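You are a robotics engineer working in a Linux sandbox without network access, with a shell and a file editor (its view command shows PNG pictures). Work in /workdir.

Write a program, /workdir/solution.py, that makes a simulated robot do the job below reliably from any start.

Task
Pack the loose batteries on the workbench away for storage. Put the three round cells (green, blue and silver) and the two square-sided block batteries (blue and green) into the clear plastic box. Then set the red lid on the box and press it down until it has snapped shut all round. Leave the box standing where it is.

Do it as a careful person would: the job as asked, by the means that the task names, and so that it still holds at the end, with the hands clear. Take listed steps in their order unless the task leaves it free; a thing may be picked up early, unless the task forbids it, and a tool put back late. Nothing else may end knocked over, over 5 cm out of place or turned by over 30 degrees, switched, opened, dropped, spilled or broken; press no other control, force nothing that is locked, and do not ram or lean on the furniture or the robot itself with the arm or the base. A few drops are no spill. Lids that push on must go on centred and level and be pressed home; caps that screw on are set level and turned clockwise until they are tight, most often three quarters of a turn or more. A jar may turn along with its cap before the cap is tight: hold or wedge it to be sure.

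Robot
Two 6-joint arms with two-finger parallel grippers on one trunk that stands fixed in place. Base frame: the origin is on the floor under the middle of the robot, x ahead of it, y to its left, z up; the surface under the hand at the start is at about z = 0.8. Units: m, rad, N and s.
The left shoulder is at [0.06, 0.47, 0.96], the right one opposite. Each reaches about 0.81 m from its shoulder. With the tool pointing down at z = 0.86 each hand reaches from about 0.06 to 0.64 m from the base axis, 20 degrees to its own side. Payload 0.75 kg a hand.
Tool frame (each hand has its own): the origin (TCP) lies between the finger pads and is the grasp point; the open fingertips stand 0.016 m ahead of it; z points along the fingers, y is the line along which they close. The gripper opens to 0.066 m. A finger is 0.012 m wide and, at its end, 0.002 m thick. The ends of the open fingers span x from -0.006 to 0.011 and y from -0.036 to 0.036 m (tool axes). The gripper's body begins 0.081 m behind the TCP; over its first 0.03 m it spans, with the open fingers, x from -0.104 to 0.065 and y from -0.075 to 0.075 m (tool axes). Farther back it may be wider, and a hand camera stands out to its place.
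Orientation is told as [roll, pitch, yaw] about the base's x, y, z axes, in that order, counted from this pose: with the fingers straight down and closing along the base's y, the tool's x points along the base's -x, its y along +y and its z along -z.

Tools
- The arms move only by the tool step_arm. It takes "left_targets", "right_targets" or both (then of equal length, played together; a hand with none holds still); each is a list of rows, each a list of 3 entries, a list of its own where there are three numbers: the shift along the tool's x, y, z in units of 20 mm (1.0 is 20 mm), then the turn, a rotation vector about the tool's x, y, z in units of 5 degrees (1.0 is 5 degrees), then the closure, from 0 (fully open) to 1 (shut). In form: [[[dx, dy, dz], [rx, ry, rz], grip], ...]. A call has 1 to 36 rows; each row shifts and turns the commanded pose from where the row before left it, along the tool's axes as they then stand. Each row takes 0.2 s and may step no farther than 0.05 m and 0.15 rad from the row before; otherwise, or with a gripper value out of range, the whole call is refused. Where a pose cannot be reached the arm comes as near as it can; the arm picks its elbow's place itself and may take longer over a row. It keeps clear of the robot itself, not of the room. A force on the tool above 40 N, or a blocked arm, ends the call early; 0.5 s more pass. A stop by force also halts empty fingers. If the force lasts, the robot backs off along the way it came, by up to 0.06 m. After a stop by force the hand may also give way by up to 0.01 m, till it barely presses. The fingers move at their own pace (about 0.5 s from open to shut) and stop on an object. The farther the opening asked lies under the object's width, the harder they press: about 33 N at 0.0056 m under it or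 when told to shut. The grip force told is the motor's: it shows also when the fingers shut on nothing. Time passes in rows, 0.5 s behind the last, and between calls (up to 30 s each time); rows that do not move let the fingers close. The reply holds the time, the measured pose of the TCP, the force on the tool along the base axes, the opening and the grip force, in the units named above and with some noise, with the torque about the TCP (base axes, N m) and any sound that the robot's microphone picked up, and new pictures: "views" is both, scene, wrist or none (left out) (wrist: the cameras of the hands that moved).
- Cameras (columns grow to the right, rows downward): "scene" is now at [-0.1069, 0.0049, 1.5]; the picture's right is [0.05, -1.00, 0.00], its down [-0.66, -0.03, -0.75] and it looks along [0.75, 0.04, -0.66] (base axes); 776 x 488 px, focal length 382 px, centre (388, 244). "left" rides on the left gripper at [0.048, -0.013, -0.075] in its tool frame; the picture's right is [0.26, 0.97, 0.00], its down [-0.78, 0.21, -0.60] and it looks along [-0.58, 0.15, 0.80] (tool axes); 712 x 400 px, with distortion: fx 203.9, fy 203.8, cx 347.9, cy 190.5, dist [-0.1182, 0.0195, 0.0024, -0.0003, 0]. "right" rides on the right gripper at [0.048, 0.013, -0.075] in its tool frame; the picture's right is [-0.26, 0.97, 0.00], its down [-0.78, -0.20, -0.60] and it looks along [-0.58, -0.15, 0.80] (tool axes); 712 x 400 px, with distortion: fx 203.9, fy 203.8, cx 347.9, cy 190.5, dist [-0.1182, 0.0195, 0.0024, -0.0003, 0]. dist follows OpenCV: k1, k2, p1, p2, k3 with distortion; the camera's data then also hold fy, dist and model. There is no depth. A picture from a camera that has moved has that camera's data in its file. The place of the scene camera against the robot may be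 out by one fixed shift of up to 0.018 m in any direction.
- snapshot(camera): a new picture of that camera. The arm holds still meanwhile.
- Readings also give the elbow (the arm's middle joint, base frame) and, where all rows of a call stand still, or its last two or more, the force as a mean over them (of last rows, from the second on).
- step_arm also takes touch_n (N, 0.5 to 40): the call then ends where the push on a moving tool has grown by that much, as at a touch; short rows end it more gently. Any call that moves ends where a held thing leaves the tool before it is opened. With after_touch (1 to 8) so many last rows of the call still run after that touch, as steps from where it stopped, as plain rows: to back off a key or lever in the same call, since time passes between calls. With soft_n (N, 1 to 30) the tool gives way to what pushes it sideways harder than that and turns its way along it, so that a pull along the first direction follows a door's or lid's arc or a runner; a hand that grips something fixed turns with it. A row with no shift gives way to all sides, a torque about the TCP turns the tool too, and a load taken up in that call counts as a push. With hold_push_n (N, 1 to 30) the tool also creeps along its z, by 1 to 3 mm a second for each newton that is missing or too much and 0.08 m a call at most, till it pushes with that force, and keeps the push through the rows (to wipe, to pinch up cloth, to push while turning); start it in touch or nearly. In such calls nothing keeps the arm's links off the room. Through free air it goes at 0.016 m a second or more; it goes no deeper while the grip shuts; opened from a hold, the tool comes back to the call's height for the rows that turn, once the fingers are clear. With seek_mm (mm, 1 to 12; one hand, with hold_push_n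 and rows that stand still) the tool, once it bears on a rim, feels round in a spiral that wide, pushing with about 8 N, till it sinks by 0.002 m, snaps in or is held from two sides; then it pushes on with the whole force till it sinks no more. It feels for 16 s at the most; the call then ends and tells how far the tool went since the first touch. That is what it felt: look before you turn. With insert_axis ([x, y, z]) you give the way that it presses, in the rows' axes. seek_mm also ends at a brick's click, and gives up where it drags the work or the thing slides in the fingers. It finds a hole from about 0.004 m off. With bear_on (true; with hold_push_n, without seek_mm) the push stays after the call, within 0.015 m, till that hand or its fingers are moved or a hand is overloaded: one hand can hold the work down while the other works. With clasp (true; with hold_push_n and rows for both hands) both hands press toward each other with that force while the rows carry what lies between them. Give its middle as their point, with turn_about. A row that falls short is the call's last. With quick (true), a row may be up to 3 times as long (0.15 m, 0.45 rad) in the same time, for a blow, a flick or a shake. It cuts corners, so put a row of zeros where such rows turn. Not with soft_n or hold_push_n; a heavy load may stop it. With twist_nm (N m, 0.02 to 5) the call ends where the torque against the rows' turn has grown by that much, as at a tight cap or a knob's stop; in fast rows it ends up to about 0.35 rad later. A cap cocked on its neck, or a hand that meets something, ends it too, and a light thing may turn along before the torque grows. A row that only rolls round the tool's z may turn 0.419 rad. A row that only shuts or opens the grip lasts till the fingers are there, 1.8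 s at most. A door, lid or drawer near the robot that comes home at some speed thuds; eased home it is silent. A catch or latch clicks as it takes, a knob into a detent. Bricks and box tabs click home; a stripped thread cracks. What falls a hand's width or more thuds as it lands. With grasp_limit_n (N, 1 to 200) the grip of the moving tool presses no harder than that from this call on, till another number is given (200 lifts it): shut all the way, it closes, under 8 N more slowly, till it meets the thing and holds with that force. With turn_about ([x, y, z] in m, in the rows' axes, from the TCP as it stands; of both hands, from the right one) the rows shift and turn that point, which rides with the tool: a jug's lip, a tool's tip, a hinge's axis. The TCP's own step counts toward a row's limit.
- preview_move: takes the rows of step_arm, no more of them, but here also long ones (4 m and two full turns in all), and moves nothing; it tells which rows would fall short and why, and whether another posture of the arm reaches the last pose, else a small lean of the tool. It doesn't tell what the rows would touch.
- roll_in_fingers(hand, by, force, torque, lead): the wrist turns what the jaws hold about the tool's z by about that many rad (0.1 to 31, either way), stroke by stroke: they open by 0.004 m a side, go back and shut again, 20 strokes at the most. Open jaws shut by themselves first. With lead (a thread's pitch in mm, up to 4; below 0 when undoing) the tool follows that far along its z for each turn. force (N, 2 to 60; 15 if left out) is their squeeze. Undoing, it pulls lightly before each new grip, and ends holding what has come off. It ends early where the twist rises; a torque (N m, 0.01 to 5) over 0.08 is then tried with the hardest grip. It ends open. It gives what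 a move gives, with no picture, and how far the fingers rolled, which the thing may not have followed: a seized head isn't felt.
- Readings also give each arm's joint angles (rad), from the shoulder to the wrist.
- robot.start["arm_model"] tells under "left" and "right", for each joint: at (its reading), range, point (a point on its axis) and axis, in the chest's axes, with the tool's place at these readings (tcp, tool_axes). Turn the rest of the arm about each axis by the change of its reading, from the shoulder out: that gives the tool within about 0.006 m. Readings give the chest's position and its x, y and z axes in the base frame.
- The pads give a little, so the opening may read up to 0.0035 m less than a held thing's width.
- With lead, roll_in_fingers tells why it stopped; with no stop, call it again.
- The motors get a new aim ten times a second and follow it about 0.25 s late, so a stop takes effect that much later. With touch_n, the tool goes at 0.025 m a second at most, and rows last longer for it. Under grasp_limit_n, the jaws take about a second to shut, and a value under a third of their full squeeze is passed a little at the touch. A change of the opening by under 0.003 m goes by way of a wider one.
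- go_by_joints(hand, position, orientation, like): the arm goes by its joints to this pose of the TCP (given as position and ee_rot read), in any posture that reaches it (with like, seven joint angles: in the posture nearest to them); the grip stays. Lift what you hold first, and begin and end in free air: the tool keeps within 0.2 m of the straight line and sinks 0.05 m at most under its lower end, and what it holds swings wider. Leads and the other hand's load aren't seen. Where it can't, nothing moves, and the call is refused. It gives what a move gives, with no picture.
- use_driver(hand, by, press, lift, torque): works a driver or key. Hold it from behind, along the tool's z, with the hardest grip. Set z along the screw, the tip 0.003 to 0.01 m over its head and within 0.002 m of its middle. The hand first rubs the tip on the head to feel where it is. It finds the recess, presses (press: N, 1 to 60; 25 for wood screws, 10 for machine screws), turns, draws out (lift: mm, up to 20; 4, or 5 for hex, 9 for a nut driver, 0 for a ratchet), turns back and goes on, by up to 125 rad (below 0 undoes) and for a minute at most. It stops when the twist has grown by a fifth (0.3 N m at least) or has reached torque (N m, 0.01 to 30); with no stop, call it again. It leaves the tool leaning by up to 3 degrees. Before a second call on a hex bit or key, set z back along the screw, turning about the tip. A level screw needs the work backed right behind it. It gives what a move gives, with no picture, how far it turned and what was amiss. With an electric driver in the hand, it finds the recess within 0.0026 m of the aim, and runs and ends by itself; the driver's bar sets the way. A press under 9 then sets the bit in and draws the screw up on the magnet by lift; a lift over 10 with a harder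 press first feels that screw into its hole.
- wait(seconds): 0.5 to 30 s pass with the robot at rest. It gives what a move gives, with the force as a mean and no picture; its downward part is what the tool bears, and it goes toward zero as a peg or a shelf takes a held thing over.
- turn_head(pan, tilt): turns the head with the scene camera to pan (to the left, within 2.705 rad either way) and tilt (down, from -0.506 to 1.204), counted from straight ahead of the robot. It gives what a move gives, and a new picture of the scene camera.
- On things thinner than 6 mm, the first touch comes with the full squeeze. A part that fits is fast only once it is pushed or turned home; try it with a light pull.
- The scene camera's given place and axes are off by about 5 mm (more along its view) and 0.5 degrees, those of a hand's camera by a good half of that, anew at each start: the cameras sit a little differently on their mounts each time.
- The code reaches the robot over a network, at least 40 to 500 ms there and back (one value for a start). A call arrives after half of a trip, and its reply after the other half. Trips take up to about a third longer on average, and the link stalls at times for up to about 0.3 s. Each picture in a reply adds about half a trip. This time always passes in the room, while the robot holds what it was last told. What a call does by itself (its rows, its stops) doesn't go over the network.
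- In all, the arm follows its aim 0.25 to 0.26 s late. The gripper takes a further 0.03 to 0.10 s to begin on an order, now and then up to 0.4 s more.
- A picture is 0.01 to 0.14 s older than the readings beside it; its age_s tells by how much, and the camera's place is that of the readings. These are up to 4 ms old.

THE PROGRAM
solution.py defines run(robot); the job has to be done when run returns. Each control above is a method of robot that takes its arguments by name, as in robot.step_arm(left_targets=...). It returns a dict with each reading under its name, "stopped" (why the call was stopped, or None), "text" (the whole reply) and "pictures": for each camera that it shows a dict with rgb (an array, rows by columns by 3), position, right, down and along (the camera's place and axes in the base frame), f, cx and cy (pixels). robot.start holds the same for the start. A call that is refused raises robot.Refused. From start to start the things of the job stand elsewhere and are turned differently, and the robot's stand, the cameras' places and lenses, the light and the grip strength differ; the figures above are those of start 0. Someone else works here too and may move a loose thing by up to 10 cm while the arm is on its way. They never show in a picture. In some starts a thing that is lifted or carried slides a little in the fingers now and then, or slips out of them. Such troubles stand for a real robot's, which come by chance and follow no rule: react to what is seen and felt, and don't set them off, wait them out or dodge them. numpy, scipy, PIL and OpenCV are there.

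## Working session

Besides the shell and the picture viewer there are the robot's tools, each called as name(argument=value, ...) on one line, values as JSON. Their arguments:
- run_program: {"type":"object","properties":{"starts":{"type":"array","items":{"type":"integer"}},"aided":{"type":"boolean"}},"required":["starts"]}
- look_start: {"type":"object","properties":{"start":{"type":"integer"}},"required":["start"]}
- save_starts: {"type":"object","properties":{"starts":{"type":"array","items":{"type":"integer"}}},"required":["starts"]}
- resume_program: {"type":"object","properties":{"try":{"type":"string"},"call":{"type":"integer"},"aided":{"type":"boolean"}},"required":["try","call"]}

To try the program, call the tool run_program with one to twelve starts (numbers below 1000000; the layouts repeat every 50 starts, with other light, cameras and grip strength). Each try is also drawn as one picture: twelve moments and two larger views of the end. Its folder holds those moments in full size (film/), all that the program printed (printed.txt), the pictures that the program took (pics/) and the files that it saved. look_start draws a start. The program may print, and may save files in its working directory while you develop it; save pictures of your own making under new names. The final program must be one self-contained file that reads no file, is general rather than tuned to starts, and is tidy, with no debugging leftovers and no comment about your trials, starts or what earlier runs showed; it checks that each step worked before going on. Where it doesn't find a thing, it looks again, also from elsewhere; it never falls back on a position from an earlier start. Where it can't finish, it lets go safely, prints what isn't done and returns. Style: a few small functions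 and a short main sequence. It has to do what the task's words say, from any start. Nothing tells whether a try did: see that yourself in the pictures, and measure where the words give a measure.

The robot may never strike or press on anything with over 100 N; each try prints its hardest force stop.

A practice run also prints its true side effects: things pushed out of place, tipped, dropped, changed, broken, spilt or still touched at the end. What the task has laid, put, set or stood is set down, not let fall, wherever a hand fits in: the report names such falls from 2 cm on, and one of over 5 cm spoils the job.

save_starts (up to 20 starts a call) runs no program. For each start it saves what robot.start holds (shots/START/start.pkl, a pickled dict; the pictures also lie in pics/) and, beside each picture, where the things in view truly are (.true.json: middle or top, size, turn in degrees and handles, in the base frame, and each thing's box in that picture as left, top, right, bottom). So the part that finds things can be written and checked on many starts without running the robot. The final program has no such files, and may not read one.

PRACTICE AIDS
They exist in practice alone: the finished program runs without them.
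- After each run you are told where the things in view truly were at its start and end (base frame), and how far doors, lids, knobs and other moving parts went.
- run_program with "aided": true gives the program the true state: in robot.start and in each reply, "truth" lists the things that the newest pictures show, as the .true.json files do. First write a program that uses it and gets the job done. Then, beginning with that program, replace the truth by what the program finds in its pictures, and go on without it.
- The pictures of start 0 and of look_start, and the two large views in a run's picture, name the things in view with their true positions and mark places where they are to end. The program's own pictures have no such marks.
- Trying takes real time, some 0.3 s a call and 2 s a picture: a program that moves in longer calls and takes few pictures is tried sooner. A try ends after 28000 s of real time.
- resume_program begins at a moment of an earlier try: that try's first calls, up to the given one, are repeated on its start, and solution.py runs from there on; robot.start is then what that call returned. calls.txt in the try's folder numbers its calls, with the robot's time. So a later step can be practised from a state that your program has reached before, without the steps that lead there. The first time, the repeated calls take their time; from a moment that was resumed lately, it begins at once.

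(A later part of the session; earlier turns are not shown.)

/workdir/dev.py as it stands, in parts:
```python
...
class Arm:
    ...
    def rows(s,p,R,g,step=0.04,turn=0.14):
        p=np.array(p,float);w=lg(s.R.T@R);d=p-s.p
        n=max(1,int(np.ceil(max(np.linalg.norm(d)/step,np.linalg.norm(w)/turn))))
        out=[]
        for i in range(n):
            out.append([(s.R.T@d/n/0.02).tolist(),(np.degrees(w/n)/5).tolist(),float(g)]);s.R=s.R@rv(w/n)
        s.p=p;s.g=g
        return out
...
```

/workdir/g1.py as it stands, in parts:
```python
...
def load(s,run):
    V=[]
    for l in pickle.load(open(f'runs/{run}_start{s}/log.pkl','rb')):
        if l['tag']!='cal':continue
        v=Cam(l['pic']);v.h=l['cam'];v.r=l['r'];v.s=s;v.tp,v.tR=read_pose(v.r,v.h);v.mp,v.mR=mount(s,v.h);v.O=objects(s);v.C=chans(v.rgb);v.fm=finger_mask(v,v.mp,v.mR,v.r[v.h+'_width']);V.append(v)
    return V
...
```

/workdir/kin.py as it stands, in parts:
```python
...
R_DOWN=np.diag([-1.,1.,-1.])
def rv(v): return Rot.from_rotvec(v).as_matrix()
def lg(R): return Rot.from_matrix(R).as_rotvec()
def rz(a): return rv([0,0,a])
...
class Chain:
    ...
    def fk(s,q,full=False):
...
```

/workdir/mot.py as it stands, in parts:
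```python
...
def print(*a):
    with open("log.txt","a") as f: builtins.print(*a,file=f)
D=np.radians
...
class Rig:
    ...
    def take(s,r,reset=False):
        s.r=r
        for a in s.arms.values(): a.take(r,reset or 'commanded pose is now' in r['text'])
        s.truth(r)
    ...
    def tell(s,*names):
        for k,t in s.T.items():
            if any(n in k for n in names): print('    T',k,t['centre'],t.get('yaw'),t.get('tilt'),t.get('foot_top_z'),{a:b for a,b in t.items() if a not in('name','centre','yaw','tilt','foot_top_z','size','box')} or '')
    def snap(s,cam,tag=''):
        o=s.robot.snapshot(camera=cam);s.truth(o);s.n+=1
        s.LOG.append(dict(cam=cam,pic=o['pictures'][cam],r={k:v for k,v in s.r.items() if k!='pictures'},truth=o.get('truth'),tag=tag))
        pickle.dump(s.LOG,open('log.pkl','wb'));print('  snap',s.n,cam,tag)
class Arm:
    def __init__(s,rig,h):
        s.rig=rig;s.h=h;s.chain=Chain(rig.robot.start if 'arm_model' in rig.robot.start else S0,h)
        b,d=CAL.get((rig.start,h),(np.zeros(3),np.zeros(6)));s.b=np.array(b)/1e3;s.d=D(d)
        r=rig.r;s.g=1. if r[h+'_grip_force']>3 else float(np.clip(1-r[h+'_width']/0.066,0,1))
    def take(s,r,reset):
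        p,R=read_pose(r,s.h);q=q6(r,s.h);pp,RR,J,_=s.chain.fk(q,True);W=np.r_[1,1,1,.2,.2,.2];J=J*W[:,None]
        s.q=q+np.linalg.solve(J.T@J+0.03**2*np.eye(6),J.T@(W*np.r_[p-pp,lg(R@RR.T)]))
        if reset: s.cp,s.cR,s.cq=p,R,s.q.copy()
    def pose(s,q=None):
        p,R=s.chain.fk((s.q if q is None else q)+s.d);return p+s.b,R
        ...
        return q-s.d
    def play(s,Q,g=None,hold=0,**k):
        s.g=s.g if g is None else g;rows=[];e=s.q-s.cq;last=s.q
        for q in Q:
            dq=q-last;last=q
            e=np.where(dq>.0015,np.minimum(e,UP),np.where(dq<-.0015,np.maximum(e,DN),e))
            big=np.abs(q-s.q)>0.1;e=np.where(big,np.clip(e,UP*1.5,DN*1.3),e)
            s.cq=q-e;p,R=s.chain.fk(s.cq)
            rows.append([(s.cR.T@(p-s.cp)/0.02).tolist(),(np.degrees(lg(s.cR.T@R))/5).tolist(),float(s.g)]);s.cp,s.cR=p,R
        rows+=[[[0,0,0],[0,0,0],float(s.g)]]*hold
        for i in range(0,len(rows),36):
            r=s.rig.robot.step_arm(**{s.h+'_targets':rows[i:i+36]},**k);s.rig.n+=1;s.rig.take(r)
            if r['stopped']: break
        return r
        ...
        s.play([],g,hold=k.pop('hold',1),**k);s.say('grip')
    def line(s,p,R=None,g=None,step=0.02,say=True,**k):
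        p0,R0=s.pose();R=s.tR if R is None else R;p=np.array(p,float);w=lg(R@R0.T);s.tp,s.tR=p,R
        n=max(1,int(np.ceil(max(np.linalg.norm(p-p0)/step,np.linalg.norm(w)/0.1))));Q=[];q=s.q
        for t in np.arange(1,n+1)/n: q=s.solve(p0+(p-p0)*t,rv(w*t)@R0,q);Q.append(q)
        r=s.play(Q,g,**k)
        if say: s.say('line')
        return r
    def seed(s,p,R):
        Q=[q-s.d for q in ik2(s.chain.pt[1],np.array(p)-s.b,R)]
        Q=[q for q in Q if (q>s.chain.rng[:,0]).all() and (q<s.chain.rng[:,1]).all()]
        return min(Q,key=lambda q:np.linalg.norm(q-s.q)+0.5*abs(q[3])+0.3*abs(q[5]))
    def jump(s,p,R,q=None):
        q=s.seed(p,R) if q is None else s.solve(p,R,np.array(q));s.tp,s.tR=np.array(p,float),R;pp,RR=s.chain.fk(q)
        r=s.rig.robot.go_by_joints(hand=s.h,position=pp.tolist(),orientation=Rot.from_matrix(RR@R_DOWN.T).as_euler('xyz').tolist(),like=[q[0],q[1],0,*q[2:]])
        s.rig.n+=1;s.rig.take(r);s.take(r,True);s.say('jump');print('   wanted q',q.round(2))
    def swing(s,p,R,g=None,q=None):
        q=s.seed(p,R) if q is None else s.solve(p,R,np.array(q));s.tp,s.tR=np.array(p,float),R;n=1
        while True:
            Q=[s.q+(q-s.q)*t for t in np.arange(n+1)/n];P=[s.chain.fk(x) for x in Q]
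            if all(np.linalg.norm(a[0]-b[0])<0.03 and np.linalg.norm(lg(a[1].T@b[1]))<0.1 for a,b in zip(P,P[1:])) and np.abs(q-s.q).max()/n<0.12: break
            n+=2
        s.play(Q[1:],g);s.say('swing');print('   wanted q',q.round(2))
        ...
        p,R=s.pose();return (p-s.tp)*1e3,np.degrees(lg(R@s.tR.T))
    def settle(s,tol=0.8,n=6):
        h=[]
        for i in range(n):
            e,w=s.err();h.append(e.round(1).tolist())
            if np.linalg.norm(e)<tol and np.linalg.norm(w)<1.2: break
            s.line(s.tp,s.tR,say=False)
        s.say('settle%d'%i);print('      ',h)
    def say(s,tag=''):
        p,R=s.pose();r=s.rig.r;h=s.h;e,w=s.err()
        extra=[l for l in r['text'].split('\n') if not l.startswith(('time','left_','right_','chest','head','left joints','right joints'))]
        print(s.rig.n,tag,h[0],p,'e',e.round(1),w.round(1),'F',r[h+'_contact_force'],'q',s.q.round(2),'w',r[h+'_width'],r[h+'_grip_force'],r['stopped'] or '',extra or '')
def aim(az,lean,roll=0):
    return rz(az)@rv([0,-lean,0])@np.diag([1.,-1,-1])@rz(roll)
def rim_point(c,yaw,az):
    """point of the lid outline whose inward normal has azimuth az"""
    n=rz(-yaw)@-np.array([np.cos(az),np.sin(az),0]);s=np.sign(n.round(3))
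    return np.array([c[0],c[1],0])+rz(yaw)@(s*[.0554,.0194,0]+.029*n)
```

run_program(starts=[0,1], aided=true)

```text
start 0: the program ran to its end; ended at 284 s after 278 calls; force stops 0; side effects: none; picture: runs/010_start0/film.png
truly, at the start (base frame, m): green rechargeable cell middle [0.5, 0.1, 0.807], turned 0.0 degrees; clear spares box middle [0.382, -0.017, 0.83], turned -171.0 degrees; blue rechargeable cell middle [0.44, 0.1, 0.807], turned 0.0 degrees; silver rechargeable cell middle [0.38, 0.1, 0.807], turned 0.0 degrees; block battery middle [0.545, 0.098, 0.824], turned -146.0 degrees; block battery middle [0.363, -0.104, 0.824], turned 168.0 degrees; lid middle [0.41, -0.24, 0.85], turned -90.0 degrees; steel parts dish middle [0.41, -0.24, 0.821], turned -90.0 degrees; soldering iron cord middle [0.628, -0.045, 0.808]; brass wool tip cleaner middle [0.66, -0.215, 0.814], turned -90.0 degrees; red spare board middle [0.6, 0.095, 0.804], turned -79.0 degrees; circuit board with a cold joint middle [0.65, -0.33, 0.806], turned -84.0 degrees
truly, at the end (base frame, m): green rechargeable cell middle [0.5, 0.1, 0.807], turned 0.0 degrees; clear spares box middle [0.382, -0.017, 0.83], turned -171.0 degrees; blue rechargeable cell middle [0.44, 0.1, 0.807], turned 0.0 degrees; silver rechargeable cell middle [0.38, 0.1, 0.807], turned 0.0 degrees; block battery middle [0.545, 0.098, 0.824], turned -146.0 degrees; block battery middle [0.363, -0.104, 0.824], turned 168.0 degrees; lid middle [0.41, -0.24, 0.85], turned -90.0 degrees; steel parts dish middle [0.41, -0.24, 0.821], turned -90.0 degrees; soldering iron cord middle [0.628, -0.045, 0.808]; large washer middle [0.603, -0.225, 0.801], turned -10.0 degrees; brass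 wool tip cleaner middle [0.66, -0.215, 0.814], turned -90.0 degrees; red spare board middle [0.6, 0.095, 0.804], turned -79.0 degrees; soldering iron middle [0.75, -0.135, 0.838], turned 90.0 degrees; heat dial middle [0.73, 0.0, 0.83], turned to -125.0 degrees (shut -125.0, open 125.0); soldering station switch middle [0.734, 0.038, 0.827], turned to -10.0 degrees (shut -10.0, open 10.0); solder reel middle [0.745, -0.215, 0.813], turned -78.0 degrees
truly, parts that move: heat dial turns from -125 (shut) to 125 (open) degrees: -125 at the start, -125 to -125 on the way, -125 at the end; soldering station switch turns from -10 (shut) to 10 (open) degrees: -10 at the start, -10 to -10 on the way, -10 at the end

start 1: the program ran to its end; ended at 382 s after 278 calls; force stops 0; side effects: none; picture: runs/010_start1/film.png
truly, at the start (base frame, m): green rechargeable cell middle [0.4, 0.2, 0.807], turned 0.0 degrees; clear spares box middle [0.291, 0.062, 0.83], turned 54.0 degrees; blue rechargeable cell middle [0.34, 0.2, 0.807], turned 0.0 degrees; silver rechargeable cell middle [0.28, 0.2, 0.807], turned 0.0 degrees; block battery middle [0.449, 0.159, 0.824], turned 173.0 degrees; block battery middle [0.413, -0.002, 0.824], turned -159.0 degrees; lid middle [0.31, -0.14, 0.85], turned -90.0 degrees; steel parts dish middle [0.31, -0.14, 0.821], turned -90.0 degrees; red spare board middle [0.5, 0.195, 0.804], turned -79.0 degrees; soldering iron cord middle [0.528, 0.055, 0.808]; touch stylus middle [0.581, 0.331, 0.804], turned 104.0 degrees; brass wool tip cleaner middle [0.56, -0.115, 0.814], turned -90.0 degrees; marker pen middle [0.56, 0.43, 0.809], turned -20.0 degrees; cross screwdriver middle [0.64, 0.255, 0.815], turned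 -6.0 degrees; black spare board middle [0.495, 0.505, 0.804], turned -116.0 degrees; circuit board with a cold joint middle [0.55, -0.23, 0.806], turned -84.0 degrees
truly, at the end (base frame, m): green rechargeable cell middle [0.4, 0.2, 0.807], turned 0.0 degrees; clear spares box middle [0.291, 0.062, 0.83], turned 54.0 degrees; blue rechargeable cell middle [0.34, 0.2, 0.807], turned 0.0 degrees; silver rechargeable cell middle [0.28, 0.2, 0.807], turned 0.0 degrees; block battery middle [0.449, 0.159, 0.824], turned 173.0 degrees; block battery middle [0.413, -0.002, 0.824], turned -159.0 degrees; purple spare board middle [0.495, -0.405, 0.804], turned -113.0 degrees; parts scale tare button middle [0.524, -0.625, 0.819], slid to -0.0 (shut 0.0, open 0.002); pliers middle [0.581, -0.471, 0.807], turned 2.0 degrees; gps usb plug middle [0.74, 0.891, 0.804], turned 109.0 degrees; lid middle [0.31, -0.14, 0.85], turned -90.0 degrees; cable label middle [0.764, 0.826, 0.807], turned -19.0 degrees; black spare board middle [0.495, 0.505, 0.804], turned -116.0 degrees; steel parts dish middle [0.31, -0.14, 0.821], turned -90.0 degrees; parts scale middle [0.61, -0.57, 0.809], turned -90.0 degrees; touch display middle [0.752, 0.692, 0.808], turned -13.0 degrees
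truly, parts that move: parts scale tare button slides from 0 (shut) to 2 (open) mm: -0 at the start, -0 to -0 on the way, -0 at the end
```

```bash
cd /workdir && sed -i "s/Q=\[q-s.d for q in ik2/Q=[q*([-1,1,1,-1,1,-1] if s.h=='left' else 1)-s.d for q in ik2/" mot.py && cat plot.py && cat > m1.py <<'E'
import pickle,numpy as np,cv2,sys
ims=[]
o=pickle.load(open(f'runs/010_start{sys.argv[1]}/out.pkl','rb'))
for k in range(6):
    row=[];S=o[45*k:45*k+45]
    for j in range(6):
        im=np.full((220,300,3),255,np.uint8);X=lambda x:int(150+x*1.4);Y=lambda y:int(130-y*3)
        for y in range(-20,41,10): cv2.line(im,(0,Y(y)),(300,Y(y)),(150,)*3 if y==0 else (225,)*3)
        cv2.line(im,(150,0),(150,220),(150,)*3);cv2.line(im,(X(-40),Y(-40)),(X(40),Y(40)),(255,200,200))
        for q0,q,m0,m,dt,st,_ in S: cv2.circle(im,(X((m0-q)[j]*1e3),Y((m-q)[j]*1e3)),2,(0,0,200),-1)
        cv2.putText(im,'j%d q=%.2f'%(j,S[0][1][j]),(3,12),0,.4,(0,0,0));cv2.rectangle(im,(0,0),(300,220),(0,0,0));row.append(im)
    ims.append(np.hstack(row))
cv2.imwrite('v/a.png',np.vstack(ims))
E
python m1.py 0
```

```text
import cv2,numpy as np
COL=[(255,0,0),(0,160,0),(0,0,255),(200,0,200),(0,160,220),(120,120,120),(0,0,0),(200,200,0)]
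def plot(Y,W=1500,H=330,title=''):
    Y=np.array(Y,float);im=np.full((H,W,3),255,np.uint8);lo,hi=np.nanmin(Y),np.nanmax(Y);f=lambda y:int(H-10-(y-lo)/(hi-lo+1e-9)*(H-20))
    st=10**np.floor(np.log10((hi-lo)/2))
    for y in np.arange(np.ceil(lo/st),hi/st)*st: cv2.line(im,(0,f(y)),(W,f(y)),(220,220,220));cv2.putText(im,'%g'%y,(0,f(y)),0,.4,(0,0,0))
    for k in range(Y.shape[1]):
        P=np.array([(int(40+i*(W-50)/len(Y)),f(y)) for i,y in enumerate(Y[:,k])]);cv2.polylines(im,[P],False,COL[k],1,cv2.LINE_AA)
        for p in P: cv2.circle(im,tuple(p),2,COL[k],-1)
    cv2.putText(im,title,(60,15),0,.5,(0,0,0));return im
```

View /workdir/v/a.png

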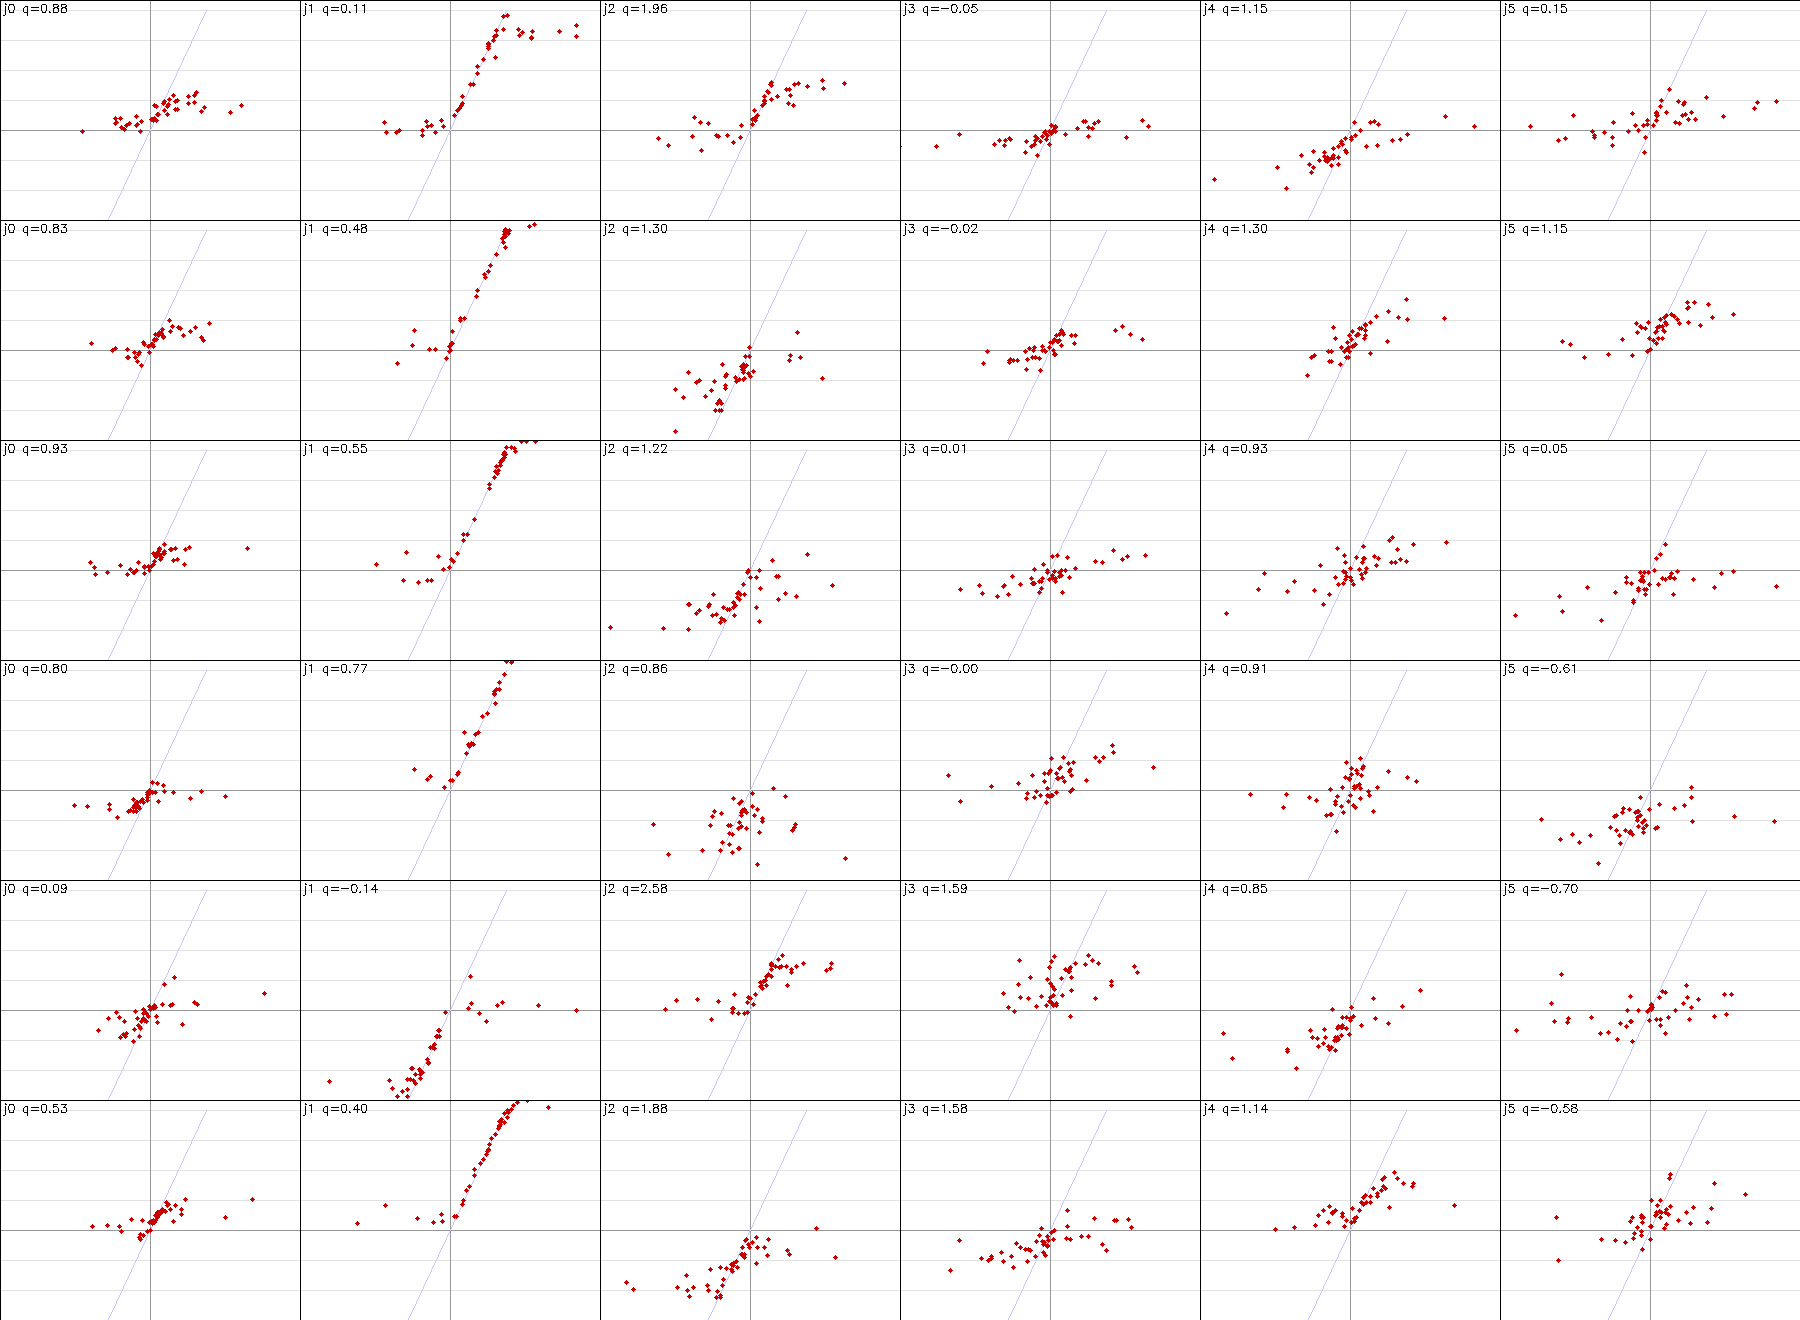

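```bash
cd /workdir && cat > m2.py <<'E'
import pickle,numpy as np,sys
from kin import *
from scipy.optimize import least_squares
np.set_printoptions(precision=2,suppress=True,linewidth=200)
d=pickle.load(open('shots/0/start.pkl','rb'))
for s,h in((0,'right'),(1,'left')):
  c=Chain(d,h);o=pickle.load(open(f'runs/010_start{s}/out.pkl','rb'))
  for k in range(6):
    S=o[45*k:45*k+45];q0,q,m0,m=[np.array([x[i] for x in S])*1e3 for i in range(4)];mq=np.array([x[6] for x in S])*1e3
    R=[];P=[]
    for j in range(6):
        f=lambda x:(m-q)[:,j]-np.clip((m0-q)[:,j],x[0],x[1])-x[2]*((m0-q)[:,j]-np.clip((m0-q)[:,j],x[0],x[1]))
        e=(m-q)[:,j];x=least_squares(f,[np.percentile(e,15),np.percentile(e,85),0]).x;R.append(f(x));P.append(x)
    R=np.array(R).T;P=np.array(P);J=c.fk(q[0]/1e3,True)[2];C=R@J.T
    print(s,k,'width',(P[:,1]-P[:,0]).round(0),'slope',P[:,2],'rms',R.std(0).round(1),'cart',C.std(0).round(1),'quant',(m-mq).std(0).round(1))
    if k==2: print(np.corrcoef(R.T))
E
python m2.py
```

```text
0 0 width [ 6. 34. 12.  4.  6.  7.] slope [ 0.01 -0.02  0.06  0.02  0.08  0.01] rms [1.8 2.1 2.3 1.8 2.6 2.9] cart [0.7 0.7 0.8 2.8 2.6 2.5] quant [0.6 0.6 0.8 0.8 0.8 0.9]
0 1 width [ 8. 45.  7.  6.  5.  6.] slope [-0.02 -0.03  0.08  0.04  0.14  0.07] rms [1.6 2.2 4.2 2.1 3.2 2.9] cart [0.8 0.8 1.2 2.8 2.9 2.9] quant [0.7 0.7 1.  1.  0.9 1. ]
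0 2 width [ 5. 43.  8.  1.  1.  7.] slope [ 0.01 -0.01  0.05  0.1   0.13  0.01] rms [1.4 2.1 3.9 2.5 3.7 3.8] cart [0.7 0.7 1.2 2.7 2.3 2.7] quant [0.7 0.7 1.  1.2 1.1 1.2]
[[ 1.    0.08 -0.03 -0.56  0.14  0.58]
 [ 0.08  1.   -0.52  0.1   0.21 -0.05]
 [-0.03 -0.52  1.    0.01 -0.67  0.16]
 [-0.56  0.1   0.01  1.   -0.18 -0.6 ]
 [ 0.14  0.21 -0.67 -0.18  1.   -0.01]
 [ 0.58 -0.05  0.16 -0.6  -0.01  1.  ]]
0 3 width [ 6. 45.  4.  4.  8.  4.] slope [-0.02  0.05  0.01  0.05 -0.04  0.02] rms [1.4 2.3 5.8 3.8 4.6 4. ] cart [0.9 0.8 2.4 4.7 4.3 2.5] quant [0.5 0.8 1.3 1.2 1.2 1.3]
0 4 width [ 6. 26. 13.  4.  7.  2.] slope [ 0.04  0.01 -0.    0.04  0.05  0.04] rms [3.1 2.8 2.  5.  3.3 4.7] cart [0.8 0.7 0.7 2.2 3.  3.2] quant [0.7 0.6 0.8 1.1 0.9 1.3]
0 5 width [ 7. 37. 13.  4.  9.  5.] slope [0.01 0.02 0.   0.07 0.02 0.07] rms [1.7 1.5 2.7 3.1 2.5 4.3] cart [0.7 0.6 0.9 3.  3.1 1.8] quant [0.5 0.7 0.9 1.2 0.8 1. ]
1 0 width [ 7. 29. 16.  4. 10.  4.] slope [-0.06  0.15  0.01  0.04 -0.04  0.07] rms [1.5 1.5 2.3 2.2 2.8 3.8] cart [0.7 0.6 0.8 2.5 2.6 3.3] quant [0.7 0.7 0.8 0.7 0.9 1.2]
1 1 width [ 5. 42. 13.  8.  2.  5.] slope [ 0.05 -0.02  0.04 -0.01  0.09  0.05] rms [1.2 2.2 4.8 2.1 3.9 2.5] cart [0.9 0.8 1.1 3.2 2.7 2.4] quant [0.7 0.7 1.  0.8 1.1 0.9]
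1 2 width [ 5. 42. 11.  4.  2.  0.] slope [-0.01  0.05  0.04  0.03  0.08  0.04] rms [1.6 2.6 5.1 3.9 3.5 4.1] cart [0.8 0.7 1.3 3.1 2.7 2.2] quant [0.6 0.8 1.1 1.  1.1 1.3]
[[ 1.   -0.01 -0.2  -0.67  0.13  0.75]
 [-0.01  1.   -0.71  0.15  0.49 -0.08]
 [-0.2  -0.71  1.   -0.02 -0.7  -0.14]
 [-0.67  0.15 -0.02  1.    0.09 -0.79]
 [ 0.13  0.49 -0.7   0.09  1.    0.05]
 [ 0.75 -0.08 -0.14 -0.79  0.05  1.  ]]
1 3 width [ 7. 36. 14.  4.  4.  2.] slope [-0.02  0.09  0.03  0.04  0.04  0.03] rms [1.4 2.5 6.1 3.9 4.2 3.5] cart [0.8 0.8 2.3 3.6 3.8 2.3] quant [0.6 0.6 1.1 1.4 1.1 1.6]
1 4 width [ 6. 30. 17.  6.  6.  6.] slope [ 0.04 -0.05 -0.01  0.01  0.07 -0.04] rms [2.5 2.2 2.1 4.7 3.  5.4] cart [0.7 0.6 0.7 2.6 3.4 2.9] quant [0.9 0.8 0.8 1.1 1.1 1.3]
1 5 width [ 6. 40. 14.  5.  8.  8.] slope [ 0.05 -0.01  0.08  0.02  0.03 -0.06] rms [2.1 3.2 3.7 2.8 2.1 3.1] cart [0.8 1.  1.1 2.2 3.4 2.5] quant [0.6 0.9 1.  1.1 0.9 1.2]
```

```bash
cd /workdir && python - <<'E'
s=open('/workdir/mot.py').read()
i=s.index('    def play');j=s.index('    def line')
s=s[:i]+'''    def band(s,q):
        reach=.3*(np.sin(q[1]+.2)+np.sin(q[1]+q[2]))
        return np.array([[-3,-5,-5,-2.5,-3.5,-2.5],[3,10+52*reach,7,2.5,3.5,2.5]])/1e3+s.learned
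    def play(s,Q,g=None,hold=0,learn=True,**k):
        s.g=s.g if g is None else g;rows=[];last=q0=s.q;d=np.zeros(6)
        for q in Q:
            d=np.clip((q-last)*len(Q)/np.array([2,1.5,3,5,5,8])*1e3,-1,1);d*=np.abs(d);last=q;B=s.band(q)
            s.cq=q-B.mean(0)+d*(B[1]-B[0])/2;p,R=s.chain.fk(s.cq)
            rows.append([(s.cR.T@(p-s.cp)/0.02).tolist(),(np.degrees(lg(s.cR.T@R))/5).tolist(),float(s.g)]);s.cp,s.cR=p,R
        rows+=[[[0,0,0],[0,0,0],float(s.g)]]*hold
        for i in range(0,len(rows),36):
            r=s.rig.robot.step_arm(**{s.h+'_targets':rows[i:i+36]},**k);s.rig.n+=1;s.rig.take(r)
            if r['stopped']: return r
        if len(Q) and learn:
            s.learned+=np.array([d>.9,d<-.9])*np.array([.4,.7,.4,.3,.3,.3])*np.clip(s.q-q,-.01,.01)
            s.learned=np.clip(s.learned,-.012,.012)
            with open('band.txt','a') as f: builtins.print(s.h,*q,*d,*(s.q-s.cq),*(q-q0),file=f)
        return r
    def grip(s,g,**k):
        s.play([s.q],g,hold=k.pop('hold',1),**k);s.say('grip')
'''+s[j:]
s=s.replace("s.rig=rig;s.h=h;","s.rig=rig;s.h=h;s.learned=np.zeros((2,6));")
s=s.replace("s.take(r,True);s.say('jump')","s.cp,s.cR,s.cq=pp,RR,q;s.say('jump')")
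s=s.replace("        if reset: s.cp,s.cR,s.cq=p,R,s.q.copy()","        if reset: s.cp,s.cR,s.cq=p,R,s.q.copy()\n        if not hasattr(s,'tp'): s.tp,s.tR=s.pose()")
s=s.replace("def settle(s,tol=0.8,n=6)","def settle(s,tol=1.2,n=6)")
s=s.replace("    return rz(az)@rv([0,-lean,0])@np.diag([1.,-1,-1])@rz(roll)","    return rz(az)@rv([0,-lean,0])@R_DOWN@rz(roll)")
s+='''
CAMP={'left':np.array([48.11,-12.78,-74.11])/1e3,'right':np.array([48.23,12.72,-74.76])/1e3}
def lidpose(t,az):
    return np.array(t['centre']),rv(np.array([-np.sin(az),np.cos(az),0])*D(t['tilt']))@rz(D(t['yaw']))
def wrap(a,p=np.pi): return (a+p/2)%p-p/2
'''
open('/workdir/mot.py','w').write(s)
E
cat > solution.py <<'E'
import sys
sys.path.insert(0,'/workdir')
from mot import *
def run(robot):
    G=Rig(robot);a=G.arms['right'];l=G.arms['left']
    l.line([0.3,0.47,1.07],R_DOWN,step=0.02)
    G.take(robot.turn_head(pan=-0.1,tilt=0.9));G.n+=1
    bx=G.T['clear spares box'];c=np.array(bx['centre']);psi=D(bx['yaw'])
    t=G.T['lid'];side={0:1,1:1,2:-1,4:-1}[G.start];az=D(90+35*side);e=rim_point(t['centre'],D(t['yaw']),az)+[0,0,.842]
    R=aim(az,D(90-20),D(90*side));up=R[:,1]*np.sign(R[2,1])
    p=e+up*0.0095+R[:,2]*(0.007-0.015)-R[:,0]*0.0035
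    a.grip(1-0.034/0.066)
    a.jump(p+[0,0,0.1]-R[:,2]*0.03,R)
    a.line(p-R[:,2]*0.03);a.settle(2);G.snap('right')
    a.line(p,step=0.008);a.settle();G.snap('right');G.tell('lid','dish')
    a.grip(1,grasp_limit_n=8);G.snap('right');G.tell('lid','dish')
    a.line(p+[0,0,0.09],aim(az,D(90-10),D(90*side)),step=0.008);a.grip(1,grasp_limit_n=200,hold=3);G.snap('right');G.tell('lid','dish')
    if G.r['right_width']<0.008: return
    l.swing(c+[0.0,0.13,0.09],aim(D(-65),D(55),0));G.snap('left')
    lp,lR=lidpose(G.T['lid'],az);p,R=a.pose();hp,hR=lR.T@(p-lp),lR.T@R
    turn=wrap(psi-D(G.T['lid']['yaw'])+az-D(60))-az+D(60);az2=az+turn;print('turn',np.degrees(turn))
    R2=rv(np.array([-np.sin(az2),np.cos(az2),0])*D(3))@rz(D(G.T['lid']['yaw'])+turn)
    for z in(0.93,0.89,0.88,0.875,0.87,0.866):
        a.line(np.r_[c[:2],z]+R2@hp,R2@hR,step=0.01)
        if z>0.878: a.settle()
        G.snap('left');G.snap('right');G.tell('lid','spares')
    a.grip(1-0.024/0.066);G.snap('left');G.snap('right');G.tell('lid','spares')
    p,R=a.pose();a.line(p-R[:,2]*0.03,step=0.004);G.snap('left');G.snap('right');G.tell('lid','spares')
    a.line(p-R[:,2]*0.05+[0,0,0.1]);G.snap('scene')
E
```

```text
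(no output)
```

run_program(starts=[0,2], aided=true)

```text
start 0: the program crashed; ended at 81 s after 63 calls; force stops 0; side effects: spares box/cap on the floor; picture: runs/011_start0/film.png
truly, at the start (base frame, m): green rechargeable cell middle [0.5, 0.1, 0.807], turned 0.0 degrees; clear spares box middle [0.382, -0.017, 0.83], turned -171.0 degrees; blue rechargeable cell middle [0.44, 0.1, 0.807], turned 0.0 degrees; silver rechargeable cell middle [0.38, 0.1, 0.807], turned 0.0 degrees; block battery middle [0.545, 0.098, 0.824], turned -146.0 degrees; block battery middle [0.363, -0.104, 0.824], turned 168.0 degrees; lid middle [0.41, -0.24, 0.85], turned -90.0 degrees; steel parts dish middle [0.41, -0.24, 0.821], turned -90.0 degrees; soldering iron cord middle [0.628, -0.045, 0.808]; brass wool tip cleaner middle [0.66, -0.215, 0.814], turned -90.0 degrees; red spare board middle [0.6, 0.095, 0.804], turned -79.0 degrees; circuit board with a cold joint middle [0.65, -0.33, 0.806], turned -84.0 degrees
truly, at the end (base frame, m): green rechargeable cell middle [0.5, 0.1, 0.807], turned 0.0 degrees; clear spares box middle [0.382, -0.017, 0.83], turned -171.0 degrees; blue rechargeable cell middle [0.44, 0.1, 0.807], turned 0.0 degrees; silver rechargeable cell middle [0.38, 0.1, 0.807], turned 0.0 degrees; block battery middle [0.545, 0.098, 0.824], turned -146.0 degrees; block battery middle [0.363, -0.104, 0.824], turned 168.0 degrees; red spare board middle [0.6, 0.095, 0.804], turned -79.0 degrees; steel parts dish middle [0.41, -0.24, 0.821], turned -90.0 degrees; soldering iron cord middle [0.628, -0.045, 0.808]; touch stylus middle [0.681, 0.231, 0.804], turned 104.0 degrees; cross screwdriver middle [0.74, 0.155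, 0.815], turned -6.0 degrees; soldering station switch middle [0.734, 0.038, 0.827], turned to -10.0 degrees (shut -10.0, open 10.0); marker pen middle [0.66, 0.33, 0.809], turned -20.0 degrees; heat dial middle [0.73, 0.0, 0.83], turned to -125.0 degrees (shut -125.0, open 125.0); black spare board middle [0.595, 0.405, 0.804], turned -116.0 degrees; soldering iron middle [0.75, -0.135, 0.838], turned 90.0 degrees
truly, parts that move: soldering station switch turns from -10 (shut) to 10 (open) degrees: -10 at the start, -10 to -10 on the way, -10 at the end; heat dial turns from -125 (shut) to 125 (open) degrees: -125 at the start, -125 to -125 on the way, -125 at the end
Traceback (most recent call last):
  File "solution.py", line 29, in run
    a.line(p-R[:,2]*0.05+[0,0,0.1]);G.snap('scene')
    ~~~~~~^^^^^^^^^^^^^^^^^^^^^^^^^
  File "/workdir/mot.py", line 76, in line
    r=s.play(Q,g,**k)
  File "/workdir/mot.py", line 63, in play
    r=s.rig.robot.step_arm(**{s.h+'_targets':rows[i:i+36]},**k);s.rig.n+=1;s.rig.take(r)
Refused: row 1 steps farther than a row can; nothing moved

start 2: the program ran to its end; ended at 58 s after 57 calls; force stops 0; side effects: none; picture: runs/011_start2/film.png
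truly, at the start (base frame, m): green rechargeable cell middle [0.5, 0.15, 0.807], turned 0.0 degrees; clear spares box middle [0.391, 0.015, 0.83], turned -68.0 degrees; blue rechargeable cell middle [0.44, 0.15, 0.807], turned 0.0 degrees; silver rechargeable cell middle [0.38, 0.15, 0.807], turned 0.0 degrees; block battery middle [0.503, 0.096, 0.824], turned -17.0 degrees; block battery middle [0.522, -0.025, 0.824], turned -8.0 degrees; lid middle [0.41, -0.19, 0.85], turned -90.0 degrees; steel parts dish middle [0.41, -0.19, 0.821], turned -90.0 degrees; red spare board middle [0.6, 0.145, 0.804], turned -79.0 degrees
truly, at the end (base frame, m): green rechargeable cell middle [0.5, 0.15, 0.807], turned 0.0 degrees; clear spares box middle [0.391, 0.014, 0.83], turned -68.0 degrees; blue rechargeable cell middle [0.44, 0.15, 0.807], turned 0.0 degrees; silver rechargeable cell middle [0.38, 0.15, 0.807], turned 0.0 degrees; block battery middle [0.503, 0.096, 0.824], turned -17.0 degrees; block battery middle [0.522, -0.025, 0.824], turned -8.0 degrees; lid middle [0.391, 0.014, 0.861], turned -68.0 degrees; steel parts dish middle [0.397, -0.19, 0.821], turned -84.0 degrees; red spare board middle [0.6, 0.145, 0.804], turned -79.0 degrees; soldering iron cord middle [0.628, 0.005, 0.808]; brass wool tip cleaner middle [0.66, -0.165, 0.814], turned -90.0 degrees; touch stylus middle [0.681, 0.281, 0.804], turned 104.0 degrees; cross screwdriver middle [0.74, 0.205, 0.815], turned -6.0 degrees; soldering station switch middle [0.734, 0.088, 0.827], turned to -10.0 degrees (shut -10.0, open 10.0); circuit board with a cold joint middle [0.65, -0.28, 0.806], turned -84.0 degrees; heat dial middle [0.73, 0.05, 0.83], turned to -125.0 degrees (shut -125.0,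 open 125.0)
truly, parts that move: soldering station switch turns from -10 (shut) to 10 (open) degrees: -10 at the start, -10 to -10 on the way, -10 at the end; heat dial turns from -125 (shut) to 125 (open) degrees: -125 at the start, -125 to -125 on the way, -125 at the end
```

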